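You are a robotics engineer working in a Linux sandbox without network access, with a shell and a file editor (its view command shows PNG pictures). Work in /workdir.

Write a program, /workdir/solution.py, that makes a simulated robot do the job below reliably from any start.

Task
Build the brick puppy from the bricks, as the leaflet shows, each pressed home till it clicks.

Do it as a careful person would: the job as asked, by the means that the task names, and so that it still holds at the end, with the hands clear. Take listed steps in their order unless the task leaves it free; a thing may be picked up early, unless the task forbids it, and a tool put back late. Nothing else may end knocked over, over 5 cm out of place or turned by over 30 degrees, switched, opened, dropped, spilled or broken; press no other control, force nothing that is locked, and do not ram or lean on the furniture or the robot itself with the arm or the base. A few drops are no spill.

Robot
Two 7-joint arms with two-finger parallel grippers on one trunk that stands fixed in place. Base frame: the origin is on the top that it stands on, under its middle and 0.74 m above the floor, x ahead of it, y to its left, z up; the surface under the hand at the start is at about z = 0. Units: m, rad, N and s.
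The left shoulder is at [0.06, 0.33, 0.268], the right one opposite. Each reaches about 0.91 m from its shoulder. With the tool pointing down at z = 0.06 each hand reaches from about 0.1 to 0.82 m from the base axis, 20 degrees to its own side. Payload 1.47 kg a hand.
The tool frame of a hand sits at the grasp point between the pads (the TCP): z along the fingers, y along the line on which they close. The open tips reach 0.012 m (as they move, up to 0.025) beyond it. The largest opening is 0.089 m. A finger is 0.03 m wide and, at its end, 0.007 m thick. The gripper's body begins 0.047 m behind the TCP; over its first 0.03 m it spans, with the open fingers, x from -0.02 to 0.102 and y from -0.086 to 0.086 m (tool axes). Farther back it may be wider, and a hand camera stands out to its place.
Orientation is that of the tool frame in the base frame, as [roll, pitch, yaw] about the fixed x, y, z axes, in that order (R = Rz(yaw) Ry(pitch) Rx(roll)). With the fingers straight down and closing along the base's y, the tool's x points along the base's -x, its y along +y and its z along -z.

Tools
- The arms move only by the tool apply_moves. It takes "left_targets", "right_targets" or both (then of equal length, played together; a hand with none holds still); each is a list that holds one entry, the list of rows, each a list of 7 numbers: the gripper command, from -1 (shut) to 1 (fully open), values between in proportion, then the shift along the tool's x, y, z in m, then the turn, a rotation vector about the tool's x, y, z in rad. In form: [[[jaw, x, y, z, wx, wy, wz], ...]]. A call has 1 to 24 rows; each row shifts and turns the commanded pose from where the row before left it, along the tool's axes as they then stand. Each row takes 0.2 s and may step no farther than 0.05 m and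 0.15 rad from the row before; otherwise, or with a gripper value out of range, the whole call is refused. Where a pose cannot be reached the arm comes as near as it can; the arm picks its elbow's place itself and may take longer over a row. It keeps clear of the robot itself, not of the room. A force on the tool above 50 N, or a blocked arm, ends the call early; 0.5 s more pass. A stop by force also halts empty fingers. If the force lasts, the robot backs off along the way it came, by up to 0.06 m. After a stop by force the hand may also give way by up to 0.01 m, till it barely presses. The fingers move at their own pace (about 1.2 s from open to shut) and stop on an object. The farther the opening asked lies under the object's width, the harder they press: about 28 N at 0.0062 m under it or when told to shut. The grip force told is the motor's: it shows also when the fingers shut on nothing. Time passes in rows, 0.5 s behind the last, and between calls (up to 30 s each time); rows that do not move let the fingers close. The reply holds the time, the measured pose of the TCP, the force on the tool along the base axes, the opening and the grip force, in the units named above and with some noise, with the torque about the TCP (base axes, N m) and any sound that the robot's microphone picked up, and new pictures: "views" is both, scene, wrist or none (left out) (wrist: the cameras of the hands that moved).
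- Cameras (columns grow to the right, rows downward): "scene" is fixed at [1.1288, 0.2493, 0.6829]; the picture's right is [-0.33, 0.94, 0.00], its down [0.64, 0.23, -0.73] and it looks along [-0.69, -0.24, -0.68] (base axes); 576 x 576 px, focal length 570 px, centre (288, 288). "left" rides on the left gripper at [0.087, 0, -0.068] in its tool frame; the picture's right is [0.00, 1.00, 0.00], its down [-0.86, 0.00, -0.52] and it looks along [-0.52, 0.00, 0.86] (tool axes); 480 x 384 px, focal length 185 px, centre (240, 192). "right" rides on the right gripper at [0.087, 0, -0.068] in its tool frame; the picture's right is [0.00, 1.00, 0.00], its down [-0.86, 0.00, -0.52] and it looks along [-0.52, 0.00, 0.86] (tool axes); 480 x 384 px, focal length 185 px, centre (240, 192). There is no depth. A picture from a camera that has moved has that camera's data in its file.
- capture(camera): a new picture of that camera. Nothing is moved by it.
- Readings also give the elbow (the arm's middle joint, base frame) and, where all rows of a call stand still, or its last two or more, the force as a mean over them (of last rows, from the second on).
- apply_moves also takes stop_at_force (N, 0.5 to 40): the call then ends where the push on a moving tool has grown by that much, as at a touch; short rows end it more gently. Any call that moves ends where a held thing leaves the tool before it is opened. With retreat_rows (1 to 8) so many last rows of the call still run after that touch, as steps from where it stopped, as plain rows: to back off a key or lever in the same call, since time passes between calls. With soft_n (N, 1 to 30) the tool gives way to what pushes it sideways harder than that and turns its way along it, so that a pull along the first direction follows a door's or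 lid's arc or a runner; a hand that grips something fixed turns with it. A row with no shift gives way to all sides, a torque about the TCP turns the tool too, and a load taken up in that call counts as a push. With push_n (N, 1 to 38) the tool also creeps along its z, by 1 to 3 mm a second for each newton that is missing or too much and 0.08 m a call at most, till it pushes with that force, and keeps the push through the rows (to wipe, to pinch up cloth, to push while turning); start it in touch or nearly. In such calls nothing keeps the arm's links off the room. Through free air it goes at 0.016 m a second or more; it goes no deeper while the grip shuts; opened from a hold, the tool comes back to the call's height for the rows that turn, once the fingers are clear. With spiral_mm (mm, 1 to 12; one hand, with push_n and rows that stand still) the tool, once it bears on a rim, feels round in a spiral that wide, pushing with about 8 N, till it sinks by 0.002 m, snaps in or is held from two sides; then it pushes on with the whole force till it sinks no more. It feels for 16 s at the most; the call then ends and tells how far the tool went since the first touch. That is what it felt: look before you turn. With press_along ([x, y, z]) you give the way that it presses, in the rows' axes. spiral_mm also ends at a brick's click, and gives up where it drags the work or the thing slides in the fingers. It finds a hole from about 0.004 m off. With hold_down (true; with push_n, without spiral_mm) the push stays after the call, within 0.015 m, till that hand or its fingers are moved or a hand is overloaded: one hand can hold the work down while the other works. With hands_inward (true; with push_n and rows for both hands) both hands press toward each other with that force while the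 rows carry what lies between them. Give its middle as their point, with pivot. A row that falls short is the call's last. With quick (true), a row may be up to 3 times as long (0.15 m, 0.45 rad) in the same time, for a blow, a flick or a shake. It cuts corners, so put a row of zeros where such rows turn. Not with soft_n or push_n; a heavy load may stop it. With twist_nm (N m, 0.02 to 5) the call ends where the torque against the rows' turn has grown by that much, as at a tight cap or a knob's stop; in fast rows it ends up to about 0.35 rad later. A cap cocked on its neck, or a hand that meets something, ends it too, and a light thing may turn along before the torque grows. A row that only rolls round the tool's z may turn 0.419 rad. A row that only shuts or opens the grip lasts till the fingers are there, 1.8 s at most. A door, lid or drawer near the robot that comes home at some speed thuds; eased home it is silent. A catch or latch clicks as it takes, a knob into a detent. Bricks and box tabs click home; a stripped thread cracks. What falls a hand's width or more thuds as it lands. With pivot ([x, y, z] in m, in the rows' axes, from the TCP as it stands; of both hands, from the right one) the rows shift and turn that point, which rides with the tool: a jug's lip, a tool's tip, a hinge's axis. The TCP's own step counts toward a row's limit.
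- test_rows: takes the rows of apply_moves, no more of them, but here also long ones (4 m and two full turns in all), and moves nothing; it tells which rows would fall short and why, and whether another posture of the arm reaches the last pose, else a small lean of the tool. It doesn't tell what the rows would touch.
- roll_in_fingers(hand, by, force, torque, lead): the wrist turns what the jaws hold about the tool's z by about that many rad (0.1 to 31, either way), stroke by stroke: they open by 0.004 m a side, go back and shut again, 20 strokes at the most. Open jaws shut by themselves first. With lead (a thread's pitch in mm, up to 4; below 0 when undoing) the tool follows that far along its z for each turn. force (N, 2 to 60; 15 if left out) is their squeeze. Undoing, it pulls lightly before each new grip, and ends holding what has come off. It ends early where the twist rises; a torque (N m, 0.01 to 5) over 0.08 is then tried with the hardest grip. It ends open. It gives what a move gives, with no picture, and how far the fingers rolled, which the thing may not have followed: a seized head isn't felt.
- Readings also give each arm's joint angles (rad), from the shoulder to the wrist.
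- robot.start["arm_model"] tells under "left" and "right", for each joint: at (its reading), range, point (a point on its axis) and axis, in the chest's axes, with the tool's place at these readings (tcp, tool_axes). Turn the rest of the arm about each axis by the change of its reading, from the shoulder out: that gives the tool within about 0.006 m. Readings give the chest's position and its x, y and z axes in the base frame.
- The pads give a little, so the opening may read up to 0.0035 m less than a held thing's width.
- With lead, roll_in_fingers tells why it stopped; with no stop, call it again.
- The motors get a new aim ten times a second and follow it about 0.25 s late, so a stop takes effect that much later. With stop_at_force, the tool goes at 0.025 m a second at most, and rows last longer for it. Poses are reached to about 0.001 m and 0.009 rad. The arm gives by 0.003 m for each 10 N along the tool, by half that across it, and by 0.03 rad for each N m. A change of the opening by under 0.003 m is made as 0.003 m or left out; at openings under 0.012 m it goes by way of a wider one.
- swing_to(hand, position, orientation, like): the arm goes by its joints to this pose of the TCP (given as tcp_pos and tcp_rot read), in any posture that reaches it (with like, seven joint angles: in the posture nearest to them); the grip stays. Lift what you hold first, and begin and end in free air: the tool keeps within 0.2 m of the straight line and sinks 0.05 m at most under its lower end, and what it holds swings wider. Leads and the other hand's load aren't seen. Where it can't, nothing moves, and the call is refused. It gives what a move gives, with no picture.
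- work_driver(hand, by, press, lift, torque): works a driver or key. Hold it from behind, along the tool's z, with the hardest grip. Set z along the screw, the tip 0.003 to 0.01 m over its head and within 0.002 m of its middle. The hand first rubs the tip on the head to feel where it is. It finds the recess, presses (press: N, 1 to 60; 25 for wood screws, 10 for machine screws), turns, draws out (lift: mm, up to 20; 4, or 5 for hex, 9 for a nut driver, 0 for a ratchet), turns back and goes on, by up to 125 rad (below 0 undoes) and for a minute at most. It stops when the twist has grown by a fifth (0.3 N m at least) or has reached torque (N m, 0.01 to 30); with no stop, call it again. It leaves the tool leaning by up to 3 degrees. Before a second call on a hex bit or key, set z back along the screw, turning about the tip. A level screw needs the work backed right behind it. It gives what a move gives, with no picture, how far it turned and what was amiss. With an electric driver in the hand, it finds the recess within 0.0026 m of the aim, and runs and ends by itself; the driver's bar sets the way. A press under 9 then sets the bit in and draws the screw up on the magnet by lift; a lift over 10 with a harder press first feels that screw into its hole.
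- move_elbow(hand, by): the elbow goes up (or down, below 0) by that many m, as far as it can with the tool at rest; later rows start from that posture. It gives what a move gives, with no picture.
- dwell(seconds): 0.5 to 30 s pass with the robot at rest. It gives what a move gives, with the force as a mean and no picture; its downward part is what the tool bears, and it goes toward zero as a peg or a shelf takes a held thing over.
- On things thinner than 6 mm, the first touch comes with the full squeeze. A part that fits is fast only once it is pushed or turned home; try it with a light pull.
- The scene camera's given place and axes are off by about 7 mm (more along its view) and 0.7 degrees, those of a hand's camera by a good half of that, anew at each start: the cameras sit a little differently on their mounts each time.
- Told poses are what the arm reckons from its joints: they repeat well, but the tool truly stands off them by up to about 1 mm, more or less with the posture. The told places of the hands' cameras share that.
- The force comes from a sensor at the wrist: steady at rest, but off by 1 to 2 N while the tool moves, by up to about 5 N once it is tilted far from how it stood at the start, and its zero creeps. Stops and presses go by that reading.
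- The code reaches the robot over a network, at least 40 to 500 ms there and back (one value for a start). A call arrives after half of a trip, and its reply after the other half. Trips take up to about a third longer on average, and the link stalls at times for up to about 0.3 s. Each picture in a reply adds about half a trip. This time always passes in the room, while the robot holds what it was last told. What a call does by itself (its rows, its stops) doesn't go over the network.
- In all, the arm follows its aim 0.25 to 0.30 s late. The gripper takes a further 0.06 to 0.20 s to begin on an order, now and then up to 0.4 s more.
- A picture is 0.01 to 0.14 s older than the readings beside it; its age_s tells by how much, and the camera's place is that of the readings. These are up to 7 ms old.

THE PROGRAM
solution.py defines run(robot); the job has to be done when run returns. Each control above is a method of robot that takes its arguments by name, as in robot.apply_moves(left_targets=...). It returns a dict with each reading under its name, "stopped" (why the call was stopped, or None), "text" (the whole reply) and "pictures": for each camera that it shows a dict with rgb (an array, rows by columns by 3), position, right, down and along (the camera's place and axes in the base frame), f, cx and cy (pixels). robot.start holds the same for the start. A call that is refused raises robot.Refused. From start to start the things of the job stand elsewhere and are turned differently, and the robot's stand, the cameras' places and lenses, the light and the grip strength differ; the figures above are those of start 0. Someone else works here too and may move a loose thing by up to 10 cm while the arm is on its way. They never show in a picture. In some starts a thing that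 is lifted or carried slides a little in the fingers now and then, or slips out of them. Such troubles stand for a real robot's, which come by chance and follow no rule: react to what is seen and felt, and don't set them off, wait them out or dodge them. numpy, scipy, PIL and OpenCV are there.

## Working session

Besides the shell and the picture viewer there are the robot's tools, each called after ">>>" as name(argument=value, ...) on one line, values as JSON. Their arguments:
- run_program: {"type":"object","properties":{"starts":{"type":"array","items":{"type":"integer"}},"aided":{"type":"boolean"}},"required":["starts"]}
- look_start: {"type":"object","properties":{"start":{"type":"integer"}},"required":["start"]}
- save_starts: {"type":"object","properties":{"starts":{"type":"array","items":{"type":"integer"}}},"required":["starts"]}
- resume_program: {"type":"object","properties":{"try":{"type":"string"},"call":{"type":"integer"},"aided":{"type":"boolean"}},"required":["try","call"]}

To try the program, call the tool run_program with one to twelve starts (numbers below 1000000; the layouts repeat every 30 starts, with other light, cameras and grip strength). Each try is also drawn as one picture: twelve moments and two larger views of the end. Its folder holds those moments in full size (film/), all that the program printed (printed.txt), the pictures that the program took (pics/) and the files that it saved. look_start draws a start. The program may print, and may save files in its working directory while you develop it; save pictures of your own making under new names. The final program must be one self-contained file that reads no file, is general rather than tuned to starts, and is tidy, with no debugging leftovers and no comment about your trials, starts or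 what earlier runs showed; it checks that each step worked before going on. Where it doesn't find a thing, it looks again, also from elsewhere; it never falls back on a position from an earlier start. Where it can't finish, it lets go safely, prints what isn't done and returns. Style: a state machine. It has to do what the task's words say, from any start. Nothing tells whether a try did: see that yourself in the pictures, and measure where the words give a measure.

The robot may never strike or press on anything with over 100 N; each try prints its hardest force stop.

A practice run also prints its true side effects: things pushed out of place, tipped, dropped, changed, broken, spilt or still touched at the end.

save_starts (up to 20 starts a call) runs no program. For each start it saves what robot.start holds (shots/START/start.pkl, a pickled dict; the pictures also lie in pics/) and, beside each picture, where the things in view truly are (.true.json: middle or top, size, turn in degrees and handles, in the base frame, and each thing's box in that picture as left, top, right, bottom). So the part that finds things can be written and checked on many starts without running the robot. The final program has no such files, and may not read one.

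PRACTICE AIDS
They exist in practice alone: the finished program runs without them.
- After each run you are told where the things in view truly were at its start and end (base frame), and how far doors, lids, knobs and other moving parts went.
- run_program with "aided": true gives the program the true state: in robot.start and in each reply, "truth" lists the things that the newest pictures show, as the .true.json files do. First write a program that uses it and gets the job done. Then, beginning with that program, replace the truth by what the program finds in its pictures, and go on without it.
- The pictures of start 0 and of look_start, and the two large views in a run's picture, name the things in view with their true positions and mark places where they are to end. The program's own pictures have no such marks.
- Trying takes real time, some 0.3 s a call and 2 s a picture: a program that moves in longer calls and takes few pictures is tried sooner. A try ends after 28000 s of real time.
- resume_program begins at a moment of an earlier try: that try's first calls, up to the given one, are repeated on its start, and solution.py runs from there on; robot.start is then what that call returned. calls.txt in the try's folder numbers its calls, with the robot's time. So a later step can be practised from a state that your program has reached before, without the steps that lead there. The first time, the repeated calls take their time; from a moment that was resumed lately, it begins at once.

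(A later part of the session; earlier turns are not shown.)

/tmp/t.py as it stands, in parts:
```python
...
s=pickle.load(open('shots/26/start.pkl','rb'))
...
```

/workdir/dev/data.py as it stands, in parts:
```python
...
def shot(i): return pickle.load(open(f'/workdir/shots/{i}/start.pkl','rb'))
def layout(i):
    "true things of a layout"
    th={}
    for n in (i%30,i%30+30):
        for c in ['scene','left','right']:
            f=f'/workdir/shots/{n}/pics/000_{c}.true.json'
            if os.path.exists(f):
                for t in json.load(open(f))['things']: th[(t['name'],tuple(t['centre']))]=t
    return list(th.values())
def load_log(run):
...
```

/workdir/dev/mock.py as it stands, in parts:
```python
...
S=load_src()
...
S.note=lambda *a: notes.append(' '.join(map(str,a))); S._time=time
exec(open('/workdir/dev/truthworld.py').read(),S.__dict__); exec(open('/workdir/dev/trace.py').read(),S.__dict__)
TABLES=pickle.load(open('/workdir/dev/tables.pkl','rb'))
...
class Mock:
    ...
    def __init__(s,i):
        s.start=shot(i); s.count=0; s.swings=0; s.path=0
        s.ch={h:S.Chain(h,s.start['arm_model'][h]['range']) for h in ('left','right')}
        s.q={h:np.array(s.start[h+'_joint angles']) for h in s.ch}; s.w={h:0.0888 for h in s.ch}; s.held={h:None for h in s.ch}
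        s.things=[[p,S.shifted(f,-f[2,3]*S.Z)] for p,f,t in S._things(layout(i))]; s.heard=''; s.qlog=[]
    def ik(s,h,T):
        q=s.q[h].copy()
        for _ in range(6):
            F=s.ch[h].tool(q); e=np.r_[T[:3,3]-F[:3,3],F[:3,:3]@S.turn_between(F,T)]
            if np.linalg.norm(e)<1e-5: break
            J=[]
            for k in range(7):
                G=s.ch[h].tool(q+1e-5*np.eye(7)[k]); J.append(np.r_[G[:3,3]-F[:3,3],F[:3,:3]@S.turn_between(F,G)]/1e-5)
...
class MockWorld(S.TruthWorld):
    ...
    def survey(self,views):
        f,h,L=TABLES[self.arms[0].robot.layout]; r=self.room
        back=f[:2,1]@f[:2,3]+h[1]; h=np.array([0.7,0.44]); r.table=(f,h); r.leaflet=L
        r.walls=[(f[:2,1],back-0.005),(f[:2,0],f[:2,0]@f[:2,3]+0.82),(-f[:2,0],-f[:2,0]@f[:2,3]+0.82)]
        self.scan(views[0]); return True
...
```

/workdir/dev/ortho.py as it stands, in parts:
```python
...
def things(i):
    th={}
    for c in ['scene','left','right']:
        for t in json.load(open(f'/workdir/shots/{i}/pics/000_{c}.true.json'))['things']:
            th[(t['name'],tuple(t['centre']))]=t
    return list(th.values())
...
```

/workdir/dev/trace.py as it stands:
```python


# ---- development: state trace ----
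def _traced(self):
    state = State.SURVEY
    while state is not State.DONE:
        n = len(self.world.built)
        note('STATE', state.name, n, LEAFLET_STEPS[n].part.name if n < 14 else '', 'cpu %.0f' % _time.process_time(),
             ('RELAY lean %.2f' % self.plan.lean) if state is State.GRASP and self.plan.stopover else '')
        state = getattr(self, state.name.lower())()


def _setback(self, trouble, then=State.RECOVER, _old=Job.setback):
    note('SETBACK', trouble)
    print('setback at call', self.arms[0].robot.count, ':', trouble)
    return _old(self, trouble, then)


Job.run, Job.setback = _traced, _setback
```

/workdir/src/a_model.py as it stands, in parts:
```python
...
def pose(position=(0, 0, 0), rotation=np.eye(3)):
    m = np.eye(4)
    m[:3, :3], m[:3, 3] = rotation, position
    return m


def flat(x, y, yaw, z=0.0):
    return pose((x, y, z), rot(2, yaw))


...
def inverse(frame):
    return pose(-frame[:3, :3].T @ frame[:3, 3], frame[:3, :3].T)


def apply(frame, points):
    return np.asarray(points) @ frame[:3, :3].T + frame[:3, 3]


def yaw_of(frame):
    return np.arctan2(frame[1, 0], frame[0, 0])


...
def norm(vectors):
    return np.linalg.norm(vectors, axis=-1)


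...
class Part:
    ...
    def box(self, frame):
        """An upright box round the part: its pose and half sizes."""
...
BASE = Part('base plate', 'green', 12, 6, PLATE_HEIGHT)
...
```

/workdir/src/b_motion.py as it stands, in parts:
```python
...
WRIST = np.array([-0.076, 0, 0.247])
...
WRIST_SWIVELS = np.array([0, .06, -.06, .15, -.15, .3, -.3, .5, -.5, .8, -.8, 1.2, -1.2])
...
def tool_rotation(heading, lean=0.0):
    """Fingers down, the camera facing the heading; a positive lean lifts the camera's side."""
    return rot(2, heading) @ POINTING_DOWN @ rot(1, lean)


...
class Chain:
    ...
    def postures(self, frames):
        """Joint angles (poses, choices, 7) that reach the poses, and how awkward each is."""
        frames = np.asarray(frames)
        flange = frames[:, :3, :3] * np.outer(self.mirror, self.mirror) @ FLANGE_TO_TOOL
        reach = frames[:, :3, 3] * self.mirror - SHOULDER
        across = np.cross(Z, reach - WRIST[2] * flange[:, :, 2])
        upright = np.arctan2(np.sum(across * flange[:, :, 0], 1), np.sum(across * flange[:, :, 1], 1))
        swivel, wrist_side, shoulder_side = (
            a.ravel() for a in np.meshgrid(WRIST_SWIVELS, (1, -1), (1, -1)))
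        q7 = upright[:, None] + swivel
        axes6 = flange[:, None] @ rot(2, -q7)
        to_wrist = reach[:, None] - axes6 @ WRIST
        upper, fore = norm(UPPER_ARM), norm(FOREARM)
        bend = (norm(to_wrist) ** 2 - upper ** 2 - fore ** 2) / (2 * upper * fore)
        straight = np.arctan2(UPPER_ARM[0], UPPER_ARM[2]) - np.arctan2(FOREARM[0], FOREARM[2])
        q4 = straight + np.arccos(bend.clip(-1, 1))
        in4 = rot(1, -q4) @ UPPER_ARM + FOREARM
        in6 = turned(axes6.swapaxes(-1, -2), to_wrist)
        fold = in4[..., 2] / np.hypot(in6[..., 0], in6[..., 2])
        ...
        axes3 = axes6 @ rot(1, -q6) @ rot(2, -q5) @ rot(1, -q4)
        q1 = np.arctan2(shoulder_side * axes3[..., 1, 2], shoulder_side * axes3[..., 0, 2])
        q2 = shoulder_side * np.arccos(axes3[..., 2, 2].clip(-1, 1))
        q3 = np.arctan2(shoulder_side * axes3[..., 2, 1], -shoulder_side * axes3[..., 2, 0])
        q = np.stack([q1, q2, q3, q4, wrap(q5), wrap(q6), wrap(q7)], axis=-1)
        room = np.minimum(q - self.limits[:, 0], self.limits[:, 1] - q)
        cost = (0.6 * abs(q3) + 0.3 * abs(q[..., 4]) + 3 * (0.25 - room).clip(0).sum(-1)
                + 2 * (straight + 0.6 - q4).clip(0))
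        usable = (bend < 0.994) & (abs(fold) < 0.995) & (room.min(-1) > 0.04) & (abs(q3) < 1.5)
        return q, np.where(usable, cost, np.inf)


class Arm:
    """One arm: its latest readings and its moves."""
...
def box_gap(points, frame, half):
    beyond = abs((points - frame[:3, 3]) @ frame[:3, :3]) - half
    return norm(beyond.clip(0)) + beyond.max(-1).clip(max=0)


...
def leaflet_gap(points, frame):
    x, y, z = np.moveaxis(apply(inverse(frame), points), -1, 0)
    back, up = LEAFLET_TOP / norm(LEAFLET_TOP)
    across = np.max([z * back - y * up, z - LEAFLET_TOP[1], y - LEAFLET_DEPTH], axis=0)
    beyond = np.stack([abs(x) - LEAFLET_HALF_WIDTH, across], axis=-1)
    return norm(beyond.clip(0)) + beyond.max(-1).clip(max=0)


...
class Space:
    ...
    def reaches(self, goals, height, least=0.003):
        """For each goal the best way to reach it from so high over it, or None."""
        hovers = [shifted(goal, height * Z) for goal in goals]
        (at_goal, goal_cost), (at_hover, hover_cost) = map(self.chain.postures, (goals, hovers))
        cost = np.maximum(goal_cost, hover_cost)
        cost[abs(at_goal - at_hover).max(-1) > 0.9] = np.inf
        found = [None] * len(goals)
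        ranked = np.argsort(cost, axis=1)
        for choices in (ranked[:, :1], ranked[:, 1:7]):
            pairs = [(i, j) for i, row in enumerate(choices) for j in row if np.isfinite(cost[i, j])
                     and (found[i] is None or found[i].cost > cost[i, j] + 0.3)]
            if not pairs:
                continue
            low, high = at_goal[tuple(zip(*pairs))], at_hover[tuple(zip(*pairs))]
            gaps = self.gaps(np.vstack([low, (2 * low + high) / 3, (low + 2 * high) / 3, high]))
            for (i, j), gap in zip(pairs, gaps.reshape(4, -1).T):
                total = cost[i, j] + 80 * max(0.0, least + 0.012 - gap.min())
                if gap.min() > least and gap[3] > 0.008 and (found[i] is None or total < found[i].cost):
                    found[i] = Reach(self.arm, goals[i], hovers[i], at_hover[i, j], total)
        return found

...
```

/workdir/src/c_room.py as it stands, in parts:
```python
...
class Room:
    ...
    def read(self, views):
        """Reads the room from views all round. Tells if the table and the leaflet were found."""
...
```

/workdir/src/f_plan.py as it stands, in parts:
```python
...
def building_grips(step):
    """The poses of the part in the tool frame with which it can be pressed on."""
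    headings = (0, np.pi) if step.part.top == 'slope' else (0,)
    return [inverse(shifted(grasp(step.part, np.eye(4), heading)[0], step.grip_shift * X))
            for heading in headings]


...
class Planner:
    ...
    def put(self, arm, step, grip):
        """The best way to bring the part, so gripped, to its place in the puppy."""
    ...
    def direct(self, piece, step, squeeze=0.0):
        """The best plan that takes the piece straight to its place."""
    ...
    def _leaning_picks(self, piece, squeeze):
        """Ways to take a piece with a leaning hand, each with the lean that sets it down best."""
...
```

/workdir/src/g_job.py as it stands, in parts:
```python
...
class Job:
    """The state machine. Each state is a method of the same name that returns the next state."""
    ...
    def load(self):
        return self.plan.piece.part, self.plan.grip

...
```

```bash
cd /workdir && pkill -f mock.py; python - <<'E'
import sys; sys.path.insert(0,'/workdir/dev')
from data import *
print([(i,len(layout(i))) for i in range(30)])
E
cat > /tmp/dbg2.py <<'E'
import sys; sys.path.insert(0,'/workdir/dev')
from mock import *
for i in map(int,sys.argv[1:]):
    m=Mock(i); m.layout=i; job=S.Job(m); job.survey(); w=job.world; P=job.planner
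    print('layout',i,'plate',w.plate[:2,3],np.degrees(S.yaw_of(w.plate)).round(), 'to leaflet',S.leaflet_gap(w.plate[:3,3],w.room.leaflet).round(3))
    print('  puts',[''.join(a.hand[0] for a in job.arms if any(P.put(a,st,g) for g in S.building_grips(st))) for st in S.LEAFLET_STEPS])
    for p in w.pieces:
        st=[s for s in S.LEAFLET_STEPS if s.part is p.part][0]
        if not P.direct(p,st):
            print('  no direct',p.part.name,p.pose[:2,3],np.degrees(S.yaw_of(p.pose)).round(),'ranges',[S.norm(p.pose[:2,3]-a.chain.shoulder[:2]).round(2) for a in job.arms],'leaflet',S.leaflet_gap(p.pose[:3,3],w.room.leaflet).round(3),'picks',len(list(P._leaning_picks(p,0))))
E
timeout 300 python /tmp/dbg2.py 3 5 6 8 14 26
```

```text
[(0, 16), (1, 16), (2, 16), (3, 16), (4, 16), (5, 16), (6, 21), (7, 19), (8, 16), (9, 16), (10, 14), (11, 15), (12, 13), (13, 16), (14, 15), (15, 15), (16, 14), (17, 15), (18, 15), (19, 16), (20, 16), (21, 15), (22, 16), (23, 16), (24, 15), (25, 16), (26, 16), (27, 16), (28, 16), (29, 16)]
layout 3 plate [ 0.313 -0.034] 96.0 to leaflet 0.165
  puts ['l', 'lr', 'r', 'lr', 'l', 'lr', 'lr', 'l', 'lr', '', 'r', 'lr', 'lr', 'lr']
  no direct orange 2x2 brick [ 0.423 -0.156] -122.0 ranges [np.float64(0.61), np.float64(0.4)] leaflet 0.079 picks 294
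  no direct brown 2x2 brick [ 0.15  -0.432] 78.0 ranges [np.float64(0.77), np.float64(0.14)] leaflet 0.362 picks 102
  no direct red 2x2 plate [0.528 0.248] 57.0 ranges [np.float64(0.48), np.float64(0.74)] leaflet 0.113 picks 253
layout 5 plate [0.291 0.042] 89.0 to leaflet 0.2
  puts ['lr', 'r', 'lr', '', 'lr', 'lr', '', 'lr', 'r', 'lr', 'lr', 'lr', 'lr', 'lr']
  no direct brown 2x3 brick [ 0.162 -0.268] -154.0 ranges [np.float64(0.61), np.float64(0.12)] leaflet 0.305 picks 145
  no direct brown 2x3 brick [ 0.32  -0.367] -168.0 ranges [np.float64(0.74), np.float64(0.26)] leaflet 0.257 picks 232
  no direct brown 2x2 brick [0.175 0.011] -49.0 ranges [np.float64(0.34), np.float64(0.36)] leaflet 0.293 picks 226
  no direct brown 2x2 brick [0.279 0.497] 62.0 ranges [np.float64(0.28), np.float64(0.86)] leaflet 0.353 picks 179
  no direct brown tile [0.407 0.341] 91.0 ranges [np.float64(0.35), np.float64(0.76)] leaflet 0.174 picks 201
layout 6 plate [ 0.312 -0.113] 135.0 to leaflet 0.217
  puts ['lr', 'lr', 'lr', 'lr', 'lr', 'lr', 'lr', 'lr', 'lr', 'lr', 'lr', 'lr', 'lr', 'lr']
  no direct white 2x2 brick [0.227 0.007] -49.0 ranges [np.float64(0.36), np.float64(0.38)] leaflet 0.213 picks 257
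  no direct white 2x2 brick [0.095 0.21 ] 106.0 ranges [np.float64(0.12), np.float64(0.54)] leaflet 0.219 picks 167
  no direct white slope [ 0.402 -0.361] -17.0 ranges [np.float64(0.77), np.float64(0.34)] leaflet 0.313 picks 209
  no direct white 2x2 brick [0.227 0.006] -49.0 ranges [np.float64(0.36), np.float64(0.38)] leaflet 0.214 picks 259
  no direct white slope [ 0.401 -0.361] -17.0 ranges [np.float64(0.77), np.float64(0.34)] leaflet 0.314 picks 207
layout 8 plate [ 0.42  -0.023] -9.0 to leaflet 0.123
  puts ['lr', 'lr', 'lr', 'lr', 'lr', 'lr', 'lr', 'lr', 'lr', 'lr', 'lr', 'lr', 'lr', 'lr']
  no direct white 2x2 brick [ 0.174 -0.35 ] 179.0 ranges [np.float64(0.69), np.float64(0.12)] leaflet 0.353 picks 109
  no direct white slope [ 0.45  -0.285] 70.0 ranges [np.float64(0.73), np.float64(0.39)] leaflet 0.099 picks 270
  no direct red 2x2 plate [0.191 0.009] 41.0 ranges [np.float64(0.35), np.float64(0.36)] leaflet 0.327 picks 196
layout 14 plate [ 0.375 -0.15 ] 138.0 to leaflet 0.133
  puts ['l', 'l', 'l', 'l', 'lr', 'lr', 'lr', 'lr', 'lr', 'lr', 'lr', 'lr', 'lr', 'lr']
  no direct white 2x2 brick [ 0.366 -0.324] 119.0 ranges [np.float64(0.72), np.float64(0.31)] leaflet 0.249 picks 262
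  no direct orange 2x2 brick [ 0.473 -0.272] -40.0 ranges [np.float64(0.73), np.float64(0.42)] leaflet 0.148 picks 277
  no direct brown 2x3 brick [ 0.432 -0.395] 56.0 ranges [np.float64(0.81), np.float64(0.38)] leaflet 0.252 picks 185
  no direct brown 2x3 brick [ 0.563 -0.502] -122.0 ranges [np.float64(0.97), np.float64(0.53)] leaflet 0.252 picks 257
  no direct white 2x2 brick [ 0.237 -0.002] 90.0 ranges [np.float64(0.38), np.float64(0.37)] leaflet 0.149 picks 190
layout 26 plate [ 0.449 -0.03 ] 102.0 to leaflet 0.195
  puts ['lr', 'lr', 'l', 'lr', 'lr', 'lr', 'lr', 'lr', 'lr', 'lr', 'lr', 'lr', 'lr', 'lr']
  no direct orange 2x2 brick [ 0.279 -0.009] 110.0 ranges [np.float64(0.4), np.float64(0.39)] leaflet 0.198 picks 223
  no direct brown 2x3 brick [ 0.075 -0.047] 87.0 ranges [np.float64(0.38), np.float64(0.28)] leaflet 0.17 picks 23
  no direct brown 2x2 brick [ 0.198 -0.035] -127.0 ranges [np.float64(0.39), np.float64(0.33)] leaflet 0.167 picks 189
  no direct white slope [0.098 0.217] -15.0 ranges [np.float64(0.12), np.float64(0.55)] leaflet 0.392 picks 76
  no direct red 2x2 plate [0.749 0.094] -95.0 ranges [np.float64(0.73), np.float64(0.81)] leaflet 0.364 picks 59
  no direct brown 2x4 brick [ 0.764 -0.132] 128.0 ranges [np.float64(0.84), np.float64(0.73)] leaflet 0.229 picks 30
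  no direct black 2x4 brick [0.816 0.105] 45.0 ranges [np.float64(0.79), np.float64(0.87)] leaflet 0.409 picks 68
  no direct brown tile [0.398 0.125] -29.0 ranges [np.float64(0.4), np.float64(0.57)] leaflet 0.328 picks 188
```

```bash
cd /workdir && python - <<'E'
s=open('dev/data.py').read()
s=s.replace("for t in json.load(open(f))['things']: th[(t['name'],tuple(t['centre']))]=t","""for t in json.load(open(f))['things']:
                    if all(np.linalg.norm(np.subtract(t['centre'],k[1]))>0.01 for k in th): th[(t['name'],tuple(t['centre']))]=t""")
open('dev/data.py','w').write(s)
E
cat > /tmp/dbg3.py <<'E'
import sys; sys.path.insert(0,'/workdir/dev')
from mock import *
m=Mock(8); arm=S.Arm(m,'right')
for r in np.arange(0.12,0.76,0.02):
    row=[]
    for z in (0.027,0.05,0.075,0.1,0.13,0.17):
        q,c=arm.chain.postures([S.pose((0.06+r,-0.33,z),S.tool_rotation(2.5))])
        j=c[0].argmin(); row.append('%2d %.2f q4 %.2f'%(j,c[0,j],q[0,j,3]))
    print('%.2f'%r,' | '.join(row))
E
python /tmp/dbg3.py
```

```text
0.12  0 inf q4 3.54 |  0 inf q4 3.54 |  0 inf q4 3.40 |  0 inf q4 3.32 |  0 inf q4 3.22 | 27 0.53 q4 3.09
0.14  0 inf q4 3.43 |  0 inf q4 3.40 |  0 inf q4 3.34 |  0 inf q4 3.27 | 47 1.48 q4 3.11 | 27 0.46 q4 3.06
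0.16  0 inf q4 3.34 |  0 inf q4 3.32 |  0 inf q4 3.28 |  0 inf q4 3.22 | 43 1.13 q4 3.11 | 27 0.37 q4 3.03
0.18  0 inf q4 3.26 |  0 inf q4 3.25 | 47 1.67 q4 3.11 | 45 1.43 q4 3.07 | 27 0.58 q4 3.10 | 27 0.27 q4 3.00
0.20 45 1.73 q4 3.08 | 45 1.65 q4 3.07 | 43 1.30 q4 3.11 | 27 0.62 q4 3.11 | 27 0.43 q4 3.05 | 27 0.14 q4 2.96
0.22 37 1.05 q4 3.11 | 27 0.62 q4 3.12 | 27 0.55 q4 3.09 | 27 0.44 q4 3.06 | 27 0.28 q4 3.00 | 27 0.01 q4 2.91
0.24 27 0.44 q4 3.06 | 27 0.42 q4 3.05 | 27 0.36 q4 3.03 | 27 0.26 q4 3.00 | 27 0.11 q4 2.95 | 27 0.00 q4 2.86
0.26 27 0.24 q4 2.99 | 27 0.22 q4 2.98 | 27 0.16 q4 2.96 | 27 0.08 q4 2.94 | 27 0.00 q4 2.89 | 27 0.00 q4 2.81
0.28 27 0.04 q4 2.92 | 27 0.02 q4 2.92 | 27 0.00 q4 2.90 | 27 0.00 q4 2.87 | 27 0.00 q4 2.83 | 27 0.00 q4 2.76
0.30 27 0.00 q4 2.85 | 27 0.00 q4 2.85 | 27 0.00 q4 2.83 | 27 0.00 q4 2.81 | 27 0.00 q4 2.77 | 27 0.00 q4 2.70
0.32 27 0.00 q4 2.79 | 27 0.00 q4 2.78 | 27 0.00 q4 2.77 | 27 0.00 q4 2.74 | 27 0.00 q4 2.71 | 27 0.00 q4 2.64
0.34 26 0.00 q4 2.72 | 27 0.00 q4 2.71 | 27 0.00 q4 2.70 | 27 0.00 q4 2.68 | 27 0.00 q4 2.64 | 27 0.00 q4 2.58
0.36 26 0.00 q4 2.65 | 27 0.00 q4 2.64 | 27 0.00 q4 2.63 | 27 0.00 q4 2.61 | 27 0.00 q4 2.58 | 27 0.00 q4 2.52
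0.38 26 0.00 q4 2.58 | 26 0.00 q4 2.57 | 27 0.00 q4 2.56 | 27 0.00 q4 2.54 | 27 0.00 q4 2.51 | 27 0.00 q4 2.45
0.40 26 0.00 q4 2.51 | 26 0.00 q4 2.50 | 26 0.00 q4 2.49 | 27 0.00 q4 2.47 | 27 0.00 q4 2.44 | 27 0.00 q4 2.39
0.42 26 0.00 q4 2.43 | 26 0.00 q4 2.43 | 26 0.00 q4 2.42 | 26 0.00 q4 2.40 | 27 0.00 q4 2.37 | 27 0.00 q4 2.32
0.44 26 0.00 q4 2.36 | 26 0.00 q4 2.36 | 26 0.00 q4 2.35 | 26 0.00 q4 2.33 | 26 0.00 q4 2.30 | 27 0.00 q4 2.25
0.46 26 0.00 q4 2.28 | 26 0.00 q4 2.28 | 26 0.00 q4 2.27 | 26 0.00 q4 2.25 | 26 0.00 q4 2.22 | 26 0.00 q4 2.17
0.48 26 0.00 q4 2.21 | 26 0.00 q4 2.20 | 26 0.00 q4 2.19 | 26 0.00 q4 2.18 | 26 0.00 q4 2.15 | 26 0.00 q4 2.10
0.50 26 0.00 q4 2.12 | 26 0.00 q4 2.12 | 26 0.00 q4 2.11 | 26 0.00 q4 2.09 | 26 0.00 q4 2.07 | 26 0.00 q4 2.02
0.52 26 0.00 q4 2.04 | 26 0.00 q4 2.04 | 26 0.00 q4 2.03 | 26 0.00 q4 2.01 | 26 0.00 q4 1.98 | 26 0.00 q4 1.94
0.54 26 0.00 q4 1.95 | 26 0.00 q4 1.95 | 26 0.00 q4 1.94 | 26 0.00 q4 1.92 | 26 0.00 q4 1.90 | 26 0.00 q4 1.85
0.56 26 0.00 q4 1.86 | 26 0.00 q4 1.86 | 26 0.00 q4 1.85 | 26 0.00 q4 1.83 | 26 0.00 q4 1.81 | 26 0.00 q4 1.76
0.58 26 0.00 q4 1.77 | 26 0.00 q4 1.76 | 26 0.00 q4 1.75 | 26 0.00 q4 1.74 | 26 0.00 q4 1.71 | 26 0.00 q4 1.66
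0.60 26 0.00 q4 1.67 | 26 0.00 q4 1.66 | 26 0.00 q4 1.65 | 26 0.00 q4 1.63 | 26 0.00 q4 1.61 | 26 0.00 q4 1.55
0.62 26 0.00 q4 1.56 | 26 0.00 q4 1.55 | 26 0.00 q4 1.54 | 26 0.00 q4 1.52 | 26 0.00 q4 1.49 | 26 0.00 q4 1.44
0.64 26 0.00 q4 1.44 | 26 0.00 q4 1.43 | 26 0.00 q4 1.42 | 26 0.00 q4 1.40 | 26 0.00 q4 1.37 | 26 0.00 q4 1.31
0.66 26 0.00 q4 1.30 | 26 0.00 q4 1.30 | 26 0.00 q4 1.29 | 26 0.00 q4 1.27 | 26 0.00 q4 1.23 | 26 0.00 q4 1.16
0.68 26 0.00 q4 1.15 | 26 0.00 q4 1.14 | 26 0.00 q4 1.13 | 26 0.00 q4 1.11 | 26 0.00 q4 1.06 | 26 0.04 q4 0.98
0.70 26 0.09 q4 0.96 | 26 0.10 q4 0.95 | 26 0.14 q4 0.93 | 26 0.20 q4 0.90 | 26 0.32 q4 0.84 | 26 0.60 q4 0.70
0.72 26 0.71 q4 0.64 | 26 0.74 q4 0.63 | 26 0.84 q4 0.58 |  0 inf q4 0.40 |  0 inf q4 0.40 |  0 inf q4 0.40
0.74  0 inf q4 0.40 |  0 inf q4 0.40 |  0 inf q4 0.40 |  0 inf q4 0.40 |  0 inf q4 0.40 |  0 inf q4 0.40
```

```bash
cd /workdir && python - <<'E'
s=open('src/b_motion.py').read()
old=s[s.index("        across = np.cross(Z, reach"):s.index("        axes6 = flange[:, None]")]
s=s.replace(old,'''        to_flange = reach - WRIST[2] * flange[:, :, 2]
        level, in_plane = (np.arctan2(np.sum(across * flange[:, :, 0], 1), np.sum(across * flange[:, :, 1], 1))
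                           for across in (np.cross(Z, to_flange), np.cross(to_flange, flange[:, :, 2])))
        q7 = np.column_stack([level[:, None] + WRIST_SWIVELS, in_plane[:, None] + WRIST_SWIVELS[:3]])
        wrist_side, shoulder_side = np.repeat([[1, 1, -1, -1], [1, -1, 1, -1]], q7.shape[1], axis=1)
        q7 = np.tile(q7, 4)
''')
s=s.replace("(abs(fold) < 0.995)","(abs(fold) < 1 + 1e-9)")
old=s[s.index("        cost = np.maximum(goal_cost, hover_cost)"):s.index("        found = [None] * len(goals)")]
s=s.replace(old,'''        change = abs(at_goal[:, :, None] - at_hover[:, None]).max(-1)
        pairing = np.where(change < 0.7, hover_cost[:, None] + 2 * change, np.inf)
        at_hover = np.take_along_axis(at_hover, pairing.argmin(-1)[..., None], axis=1)
        cost = (goal_cost + pairing.min(-1)) / 2
''')
open('src/b_motion.py','w').write(s)
E
timeout 300 python /tmp/dbg2.py 3 5 6 8 14 26
```

```text
layout 3 plate [ 0.313 -0.034] 96.0 to leaflet 0.165
  puts ['lr', 'lr', 'lr', 'lr', 'lr', 'lr', 'lr', 'lr', 'lr', 'lr', 'lr', 'lr', 'lr', 'lr']
  no direct brown 2x2 brick [ 0.15  -0.432] 78.0 ranges [np.float64(0.77), np.float64(0.14)] leaflet 0.362 picks 112
layout 5 plate [0.291 0.042] 89.0 to leaflet 0.2
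  puts ['lr', 'lr', 'lr', 'lr', 'lr', 'lr', 'lr', 'lr', 'lr', 'lr', 'lr', 'lr', 'lr', 'lr']
  no direct brown 2x3 brick [ 0.162 -0.268] -154.0 ranges [np.float64(0.61), np.float64(0.12)] leaflet 0.305 picks 150
  no direct white 2x2 brick [0.178 0.343] 132.0 ranges [np.float64(0.12), np.float64(0.68)] leaflet 0.367 picks 123
layout 6 plate [ 0.312 -0.113] 135.0 to leaflet 0.217
  puts ['lr', 'lr', 'lr', 'lr', 'lr', 'lr', 'lr', 'lr', 'lr', 'lr', 'lr', 'lr', 'lr', 'lr']
  no direct white 2x2 brick [0.095 0.21 ] 106.0 ranges [np.float64(0.12), np.float64(0.54)] leaflet 0.219 picks 171
layout 8 plate [ 0.42  -0.023] -9.0 to leaflet 0.123
  puts ['lr', 'lr', 'lr', 'lr', 'lr', 'lr', 'lr', 'lr', 'lr', 'lr', 'lr', 'lr', 'lr', 'lr']
  no direct white 2x2 brick [ 0.174 -0.35 ] 179.0 ranges [np.float64(0.69), np.float64(0.12)] leaflet 0.353 picks 111
layout 14 plate [ 0.375 -0.15 ] 138.0 to leaflet 0.133
  puts ['lr', 'lr', 'lr', 'lr', 'lr', 'lr', 'lr', 'lr', 'lr', 'lr', 'lr', 'lr', 'lr', 'lr']
layout 26 plate [ 0.449 -0.03 ] 102.0 to leaflet 0.195
  puts ['l', 'l', 'l', 'l', 'l', 'l', 'l', 'l', 'l', 'l', 'l', 'l', 'l', 'l']
  no direct brown 2x3 brick [ 0.075 -0.047] 87.0 ranges [np.float64(0.38), np.float64(0.28)] leaflet 0.17 picks 23
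  no direct white slope [0.098 0.217] -15.0 ranges [np.float64(0.12), np.float64(0.55)] leaflet 0.392 picks 75
  no direct red 2x2 plate [0.749 0.094] -95.0 ranges [np.float64(0.73), np.float64(0.81)] leaflet 0.364 picks 56
  no direct brown 2x4 brick [ 0.764 -0.132] 128.0 ranges [np.float64(0.84), np.float64(0.73)] leaflet 0.229 picks 28
  no direct black 2x4 brick [0.816 0.105] 45.0 ranges [np.float64(0.79), np.float64(0.87)] leaflet 0.409 picks 67
```

```bash
cd /workdir && python - <<'E'
s=open('dev/mock.py').read()
s=s.replace("s.heard=''; s.qlog=[]","""s.heard=''; s.qlog=[]
        f,h,L=TABLES[i%30]; rng=np.random.default_rng(i); plate=[t for t in s.things if t[0] is S.BASE][0]
        if i>=40: s.things=[plate]
        for part in S.PARTS:
            while sum(t[0] is part for t in s.things)<sum(st.part is part for st in S.LEAFLET_STEPS):
                p=np.r_[rng.uniform(-0.06,0.86),rng.uniform(-0.7,0.74),0]; d=[S.norm(p[:2]-(0.06,y)) for y in (.33,-.33)]
                if (abs(S.apply(S.inverse(f),p)[:2])<(0.65,0.39)).all() and 0.11<min(d)<0.85 and S.norm(p)>0.095 and S.leaflet_gap(p,L)>0.04 and S.apply(S.inverse(L),p)[1]<0 and S.box_gap(p,*S.BASE.box(plate[1]))>0.04 and all(S.norm(p-t[1][:3,3])>0.06 for t in s.things) and S.norm(p-plate[1][:3,3])<0.5 and (p[0]>0.05 or S.norm(p)>0.15):
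                    s.things.append([part,S.flat(p[0],p[1],rng.uniform(-3.14,3.14))])""").replace("s.start=shot(i)","s.start=shot(i%40 if i<40 else i%30)")
open('dev/mock.py','w').write(s)
E
export OMP_NUM_THREADS=1 OPENBLAS_NUM_THREADS=1; (timeout 500 python dev/mock.py $(seq 0 2 29) > /tmp/a.txt 2>&1 &  timeout 500 python dev/mock.py $(seq 1 2 29) > /tmp/b.txt 2>&1; wait); cat /tmp/a.txt /tmp/b.txt | grep -v "puppy is built" | uniq -f 4 | cut -c1-230
```

```text
0 built 14 calls 376 swings 88 pics 88 cal ['left', 'right'] approaches 15 ['11 black 2x4 brick-0.60'] 4 s
2 built 14 calls 333 swings 58 pics 86 cal ['right', 'left'] approaches 14 [] 2 s
4 built 14 calls 358 swings 72 pics 88 cal ['right', 'left'] approaches 15 ['5 white 2x2 brick-0.45'] 7 s
setback at call 264 : no way to the brown 2x4 brick
setback at call 320 : the beige slope did not get to its place
6 built 14 calls 379 swings 78 pics 92 cal ['left', 'right'] approaches 17 ['5 white 2x2 brick-0.25'] 8 s
8 built 14 calls 355 swings 69 pics 88 cal ['left', 'right'] approaches 15 ['5 white 2x2 brick-0.25'] 3 s
setback at call 342 : the brown tile did not get to its place
10 built 14 calls 380 swings 80 pics 91 cal ['left', 'right'] approaches 16 ['5 white 2x2 brick-0.60'] 5 s
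12 built 14 calls 386 swings 77 pics 92 cal ['left', 'right'] approaches 17 ['11 black 2x4 brick-0.60', '12 beige slope-0.25', '13 brown tile-0.45'] 7 s
14 built 14 calls 341 swings 66 pics 86 cal ['left', 'right'] approaches 14 [] 2 s
16 built 14 calls 362 swings 76 pics 88 cal ['right', 'left'] approaches 15 ['7 brown 2x2 brick-0.45'] 3 s
18 built 14 calls 339 swings 64 pics 86 cal ['right', 'left'] approaches 14 [] 2 s
20 built 14 calls 412 swings 92 pics 94 cal ['right', 'left'] approaches 18 ['1 white 2x2 brick-0.25', '5 white 2x2 brick-0.60', '7 brown 2x2 brick 0.25', '13 brown tile-0.25'] 12 s
22 built 14 calls 356 swings 81 pics 86 cal ['left', 'right'] approaches 14 [] 3 s
24 built 14 calls 348 swings 73 pics 86 cal ['right', 'left'] approaches 14 [] 3 s
26 built 14 calls 405 swings 75 pics 92 cal ['left'] approaches 19 ['4 brown 2x3 brick-0.25', '8 white slope-0.60', '9 red 2x2 plate 0.25', '10 brown 2x4 brick 0.70', '11 black 2x4 brick 0.50'] 13 s
28 built 14 calls 350 swings 63 pics 88 cal ['left', 'right'] approaches 15 ['4 brown 2x3 brick-0.25'] 6 s
1 built 14 calls 391 swings 81 pics 92 cal ['left', 'right'] approaches 17 ['4 brown 2x3 brick 1.12', '5 white 2x2 brick 0.50', '11 black 2x4 brick 0.25'] 7 s
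3 built 14 calls 356 swings 70 pics 88 cal ['left', 'right'] approaches 15 ['7 brown 2x2 brick-0.60'] 4 s
5 built 14 calls 385 swings 88 pics 90 cal ['left', 'right'] approaches 16 ['4 brown 2x3 brick-0.25', '5 white 2x2 brick 0.25'] 5 s
7 built 14 calls 373 swings 74 pics 90 cal ['left', 'right'] approaches 16 ['7 brown 2x2 brick 0.85', '11 black 2x4 brick 0.50'] 4 s
9 built 14 calls 349 swings 66 pics 84 cal ['right'] approaches 15 ['11 black 2x4 brick-0.25'] 4 s
11 built 14 calls 344 swings 61 pics 84 cal ['left'] approaches 15 ['11 black 2x4 brick 0.50'] 3 s
13 built 14 calls 419 swings 96 pics 94 cal ['right', 'left'] approaches 18 ['5 white 2x2 brick 0.85', '9 red 2x2 plate 0.25', '11 black 2x4 brick 0.50', '13 brown tile 0.70'] 6 s
15 built 14 calls 354 swings 67 pics 88 cal ['left', 'right'] approaches 15 ['13 brown tile-0.45'] 5 s
setback at call 39 : the white 2x2 brick did not get to its place
setback at call 282 : no way to the brown 2x4 brick
setback at call 301 : the brown 2x4 brick did not get to its place
Not done, as the brown 2x4 brick did not get to its place. Still to put on: brown 2x4 brick (step 7), black 2x4 brick (step 8), beige slope (step 8), brown tile (step 9).
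17 built 10 calls 457 swings 90 pics 104 cal ['right', 'left'] approaches 27 ['9 red 2x2 plate 0.00'] 49 s
19 built 14 calls 365 swings 79 pics 88 cal ['right', 'left'] approaches 15 ['4 brown 2x3 brick-0.25'] 5 s
21 built 14 calls 371 swings 85 pics 88 cal ['right', 'left'] approaches 15 ['2 orange 2x2 brick 0.00'] 5 s
23 built 14 calls 348 swings 73 pics 86 cal ['left', 'right'] approaches 14 [] 2 s
25 built 14 calls 404 swings 95 pics 92 cal ['right', 'left'] approaches 17 ['2 orange 2x2 brick-0.25', '9 red 2x2 plate-0.25', '11 black 2x4 brick-0.25'] 9 s
27 built 14 calls 360 swings 85 pics 86 cal ['right', 'left'] approaches 14 [] 3 s
29 built 14 calls 389 swings 80 pics 92 cal ['left', 'right'] approaches 17 ['7 brown 2x2 brick-0.45', '10 brown 2x4 brick 0.25', '12 beige slope 0.00'] 12 s
```

```bash
cd /workdir; ls; ls src dev runs; wc -l src/* dev/*.py; cat src/a_model.py
```

```text
__pycache__
dev
pics
runs
shots
solution.py
src
start0
v
dev:
build.sh
colours.py
data.py
exp_cam.py
exp_survey.py
hard.py
kin0.py
lib0.py
mock.py
mont.py
ortho.py
rect.py
t_mount.py
t_room.py
t_view.py
tables.pkl
tables.py
trace.py
truthworld.py
wrap.py

runs:
003_start8
004_start8
005_start8
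006_start8
007_start8
008_start8
009_start30
009_start31
010_start31

src:
a_model.py
b_motion.py
c_room.py
e_world.py
f_plan.py
g_job.py
  185 src/a_model.py
  385 src/b_motion.py
  196 src/c_room.py
   54 src/e_world.py
  232 src/f_plan.py
  298 src/g_job.py
   33 dev/colours.py
   33 dev/data.py
   21 dev/exp_cam.py
   16 dev/exp_survey.py
   22 dev/hard.py
   25 dev/kin0.py
   44 dev/lib0.py
   85 dev/mock.py
   14 dev/mont.py
   28 dev/ortho.py
   18 dev/rect.py
   23 dev/t_mount.py
   32 dev/t_room.py
   34 dev/t_view.py
   20 dev/tables.py
   19 dev/trace.py
   82 dev/truthworld.py
   65 dev/wrap.py
 1964 total
"""Builds the brick puppy of the leaflet on its base plate.

The job is a state machine (class Job, at the end). It rests on a model of the parts, a motion
planner for the two arms, and camera code that fits the part models to the pictures.
Poses are 4 x 4 matrices in the base frame; units are m, rad and N.
"""
from dataclasses import dataclass
from enum import Enum, auto

import cv2
import numpy as np
from scipy.optimize import least_squares
from scipy.sparse.csgraph import dijkstra
from scipy.spatial.distance import cdist
from scipy.spatial.transform import Rotation

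# ----------------------------------------------------------------------------------------------
# Geometry
# ----------------------------------------------------------------------------------------------

X, Y, Z = np.eye(3)
QUARTER = np.pi / 2


def rot(axis, angle):
    """Rotation matrices about the x (0), y (1) or z (2) axis, for one angle or an array."""
    angle = np.asarray(angle, float)
    i, j = (axis + 1) % 3, (axis + 2) % 3
    m = np.zeros(angle.shape + (3, 3))
    m[..., axis, axis] = 1
    m[..., i, i] = m[..., j, j] = np.cos(angle)
    m[..., j, i] = np.sin(angle)
    m[..., i, j] = -np.sin(angle)
    return m


def pose(position=(0, 0, 0), rotation=np.eye(3)):
    m = np.eye(4)
    m[:3, :3], m[:3, 3] = rotation, position
    return m


def flat(x, y, yaw, z=0.0):
    return pose((x, y, z), rot(2, yaw))


def twist(six):
    """The pose made of a shift and a rotation vector."""
    return pose(six[:3], Rotation.from_rotvec(six[3:]).as_matrix())


def shifted(frame, by):
    return pose(by) @ frame


def inverse(frame):
    return pose(-frame[:3, :3].T @ frame[:3, 3], frame[:3, :3].T)


def apply(frame, points):
    return np.asarray(points) @ frame[:3, :3].T + frame[:3, 3]


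def yaw_of(frame):
    return np.arctan2(frame[1, 0], frame[0, 0])


def wrap(angle, period=2 * np.pi):
    return (angle + period / 2) % period - period / 2


def turn_between(a, b):
    """The rotation vector from pose a to pose b, in the axes of a."""
    return Rotation.from_matrix(a[:3, :3].T @ b[:3, :3]).as_rotvec()


def apart(a, b):
    """The distance between two poses, seen from above."""
    return np.linalg.norm(a[:2, 3] - b[:2, 3])


def tilt_of(frame):
    return np.arccos(np.clip(frame[2, 2], -1, 1))


def norm(vectors):
    return np.linalg.norm(vectors, axis=-1)


# ----------------------------------------------------------------------------------------------
# The parts and the leaflet's steps
# ----------------------------------------------------------------------------------------------

PITCH = 0.016
PLAY = 0.0002
BRICK_HEIGHT = 0.0192
PLATE_HEIGHT = 0.0064
STUD_HEIGHT = 0.0042
STUD_RADIUS = 0.0047
HOLE_RADIUS = 0.0031
SLOPE_LIP = 0.0064


class Part:
    """A kind of part. Its origin is the middle of its underside; a slope falls toward +x."""

    def __init__(self, name, colour, columns, rows, height, top='studs'):
        self.name, self.colour, self.height, self.top = name, colour, height, top
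        a, b = (columns * PITCH - PLAY) / 2, (rows * PITCH - PLAY) / 2
        self.half = np.array([a, b])
        if top == 'slope':
            profile = [(-a, 0), (a, 0), (a, SLOPE_LIP), (0, height), (-a, height)]
        else:
            profile = [(-a, 0), (a, 0), (a, height), (-a, height)]
        n = len(profile)
        self.corners = np.array([(x, y, z) for y in (-b, b) for x, z in profile])
        self.faces = [list(range(n)), list(range(2 * n - 1, n - 1, -1))]
        self.faces += [[i, i + n, (i + 1) % n + n, (i + 1) % n] for i in range(n)]
        normals = np.array([np.cross(*np.diff(self.corners[f[:3]], axis=0)) for f in self.faces])
        self.normals = normals / norm(normals)[:, None]
        self.offsets = np.sum(self.normals * self.corners[[f[0] for f in self.faces]], axis=1)
        studded = {'studs': columns, 'slope': 1, 'smooth': 0}[top]
        self.studs = np.array([((i - (columns - 1) / 2) * PITCH, (j - (rows - 1) / 2) * PITCH,
                                height) for i in range(studded) for j in range(rows)]).reshape(-1, 3)
        self.full_height = height + (STUD_HEIGHT if studded else 0)
        self.middle = np.array([0, 0, height / 2])
        self.period = 2 * np.pi if top == 'slope' else QUARTER if columns == rows else np.pi

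    def alike(self, frame):
        """The poses in which the part looks just as it does in this one."""
        return [frame @ flat(0, 0, a) for a in np.arange(0, 2 * np.pi - 0.1, self.period)]

    def box(self, frame):
        """An upright box round the part: its pose and half sizes."""
        points = apply(frame, np.vstack([self.corners, self.studs + STUD_HEIGHT * Z]))
        level = frame[:3, np.argmin(abs(frame[2, :3]))]
        axes = flat(0, 0, np.arctan2(level[1], level[0]))
        local = points @ axes[:3, :3]
        return axes @ pose((local.max(0) + local.min(0)) / 2), np.ptp(local, axis=0) / 2


BASE = Part('base plate', 'green', 12, 6, PLATE_HEIGHT)
WHITE = Part('white 2x2 brick', 'white', 2, 2, BRICK_HEIGHT)
ORANGE = Part('orange 2x2 brick', 'orange', 2, 2, BRICK_HEIGHT)
BROWN2 = Part('brown 2x2 brick', 'brown', 2, 2, BRICK_HEIGHT)
BROWN3 = Part('brown 2x3 brick', 'brown', 3, 2, BRICK_HEIGHT)
BROWN4 = Part('brown 2x4 brick', 'brown', 4, 2, BRICK_HEIGHT)
BLACK4 = Part('black 2x4 brick', 'black', 4, 2, BRICK_HEIGHT)
TAIL = Part('white slope', 'white', 2, 2, BRICK_HEIGHT, 'slope')
SNOUT = Part('beige slope', 'beige', 2, 2, BRICK_HEIGHT, 'slope')
COLLAR = Part('red 2x2 plate', 'red', 2, 2, PLATE_HEIGHT)
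TILE = Part('brown tile', 'brown', 2, 2, PLATE_HEIGHT, 'smooth')
PARTS = (WHITE, ORANGE, BROWN2, BROWN3, BROWN4, BLACK4, TAIL, SNOUT, COLLAR, TILE)


@dataclass(eq=False)
class Step:
    """One part of a leaflet step. All parts sit on the plate's long middle line."""
    number: int
    part: Part
    column: float           # its middle, in studs from the plate's tail end
    level: int              # its underside, in plate heights over the table
    yaw: float = 0.0
    grip_shift: float = 0.0  # along the part, to keep the fingers off a wider neighbour

    @property
    def place(self):
        return flat((self.column - 6) * PITCH, 0, self.yaw, self.level * PLATE_HEIGHT)


LEAFLET_STEPS = (
    Step(2, WHITE, 3, 1), Step(2, WHITE, 7, 1), Step(2, ORANGE, 10, 1),
    Step(3, BROWN3, 3.5, 4), Step(3, BROWN3, 6.5, 4),
    Step(4, WHITE, 5, 7),
    Step(5, BROWN2, 3, 7), Step(5, BROWN2, 7, 7),
    Step(6, TAIL, 3, 10), Step(6, COLLAR, 7, 10),
    Step(7, BROWN4, 7, 11),
    Step(8, BLACK4, 6, 14, yaw=QUARTER), Step(8, SNOUT, 8, 14, grip_shift=0.003),
    Step(9, TILE, 6, 17),
)

# The leaflet leans back on a stand. Its origin is the middle of its lower edge; +y is behind it.
LEAFLET_HALF_WIDTH = 0.21
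LEAFLET_TOP = np.array([0.135, 0.265])
LEAFLET_DEPTH = 0.193
```

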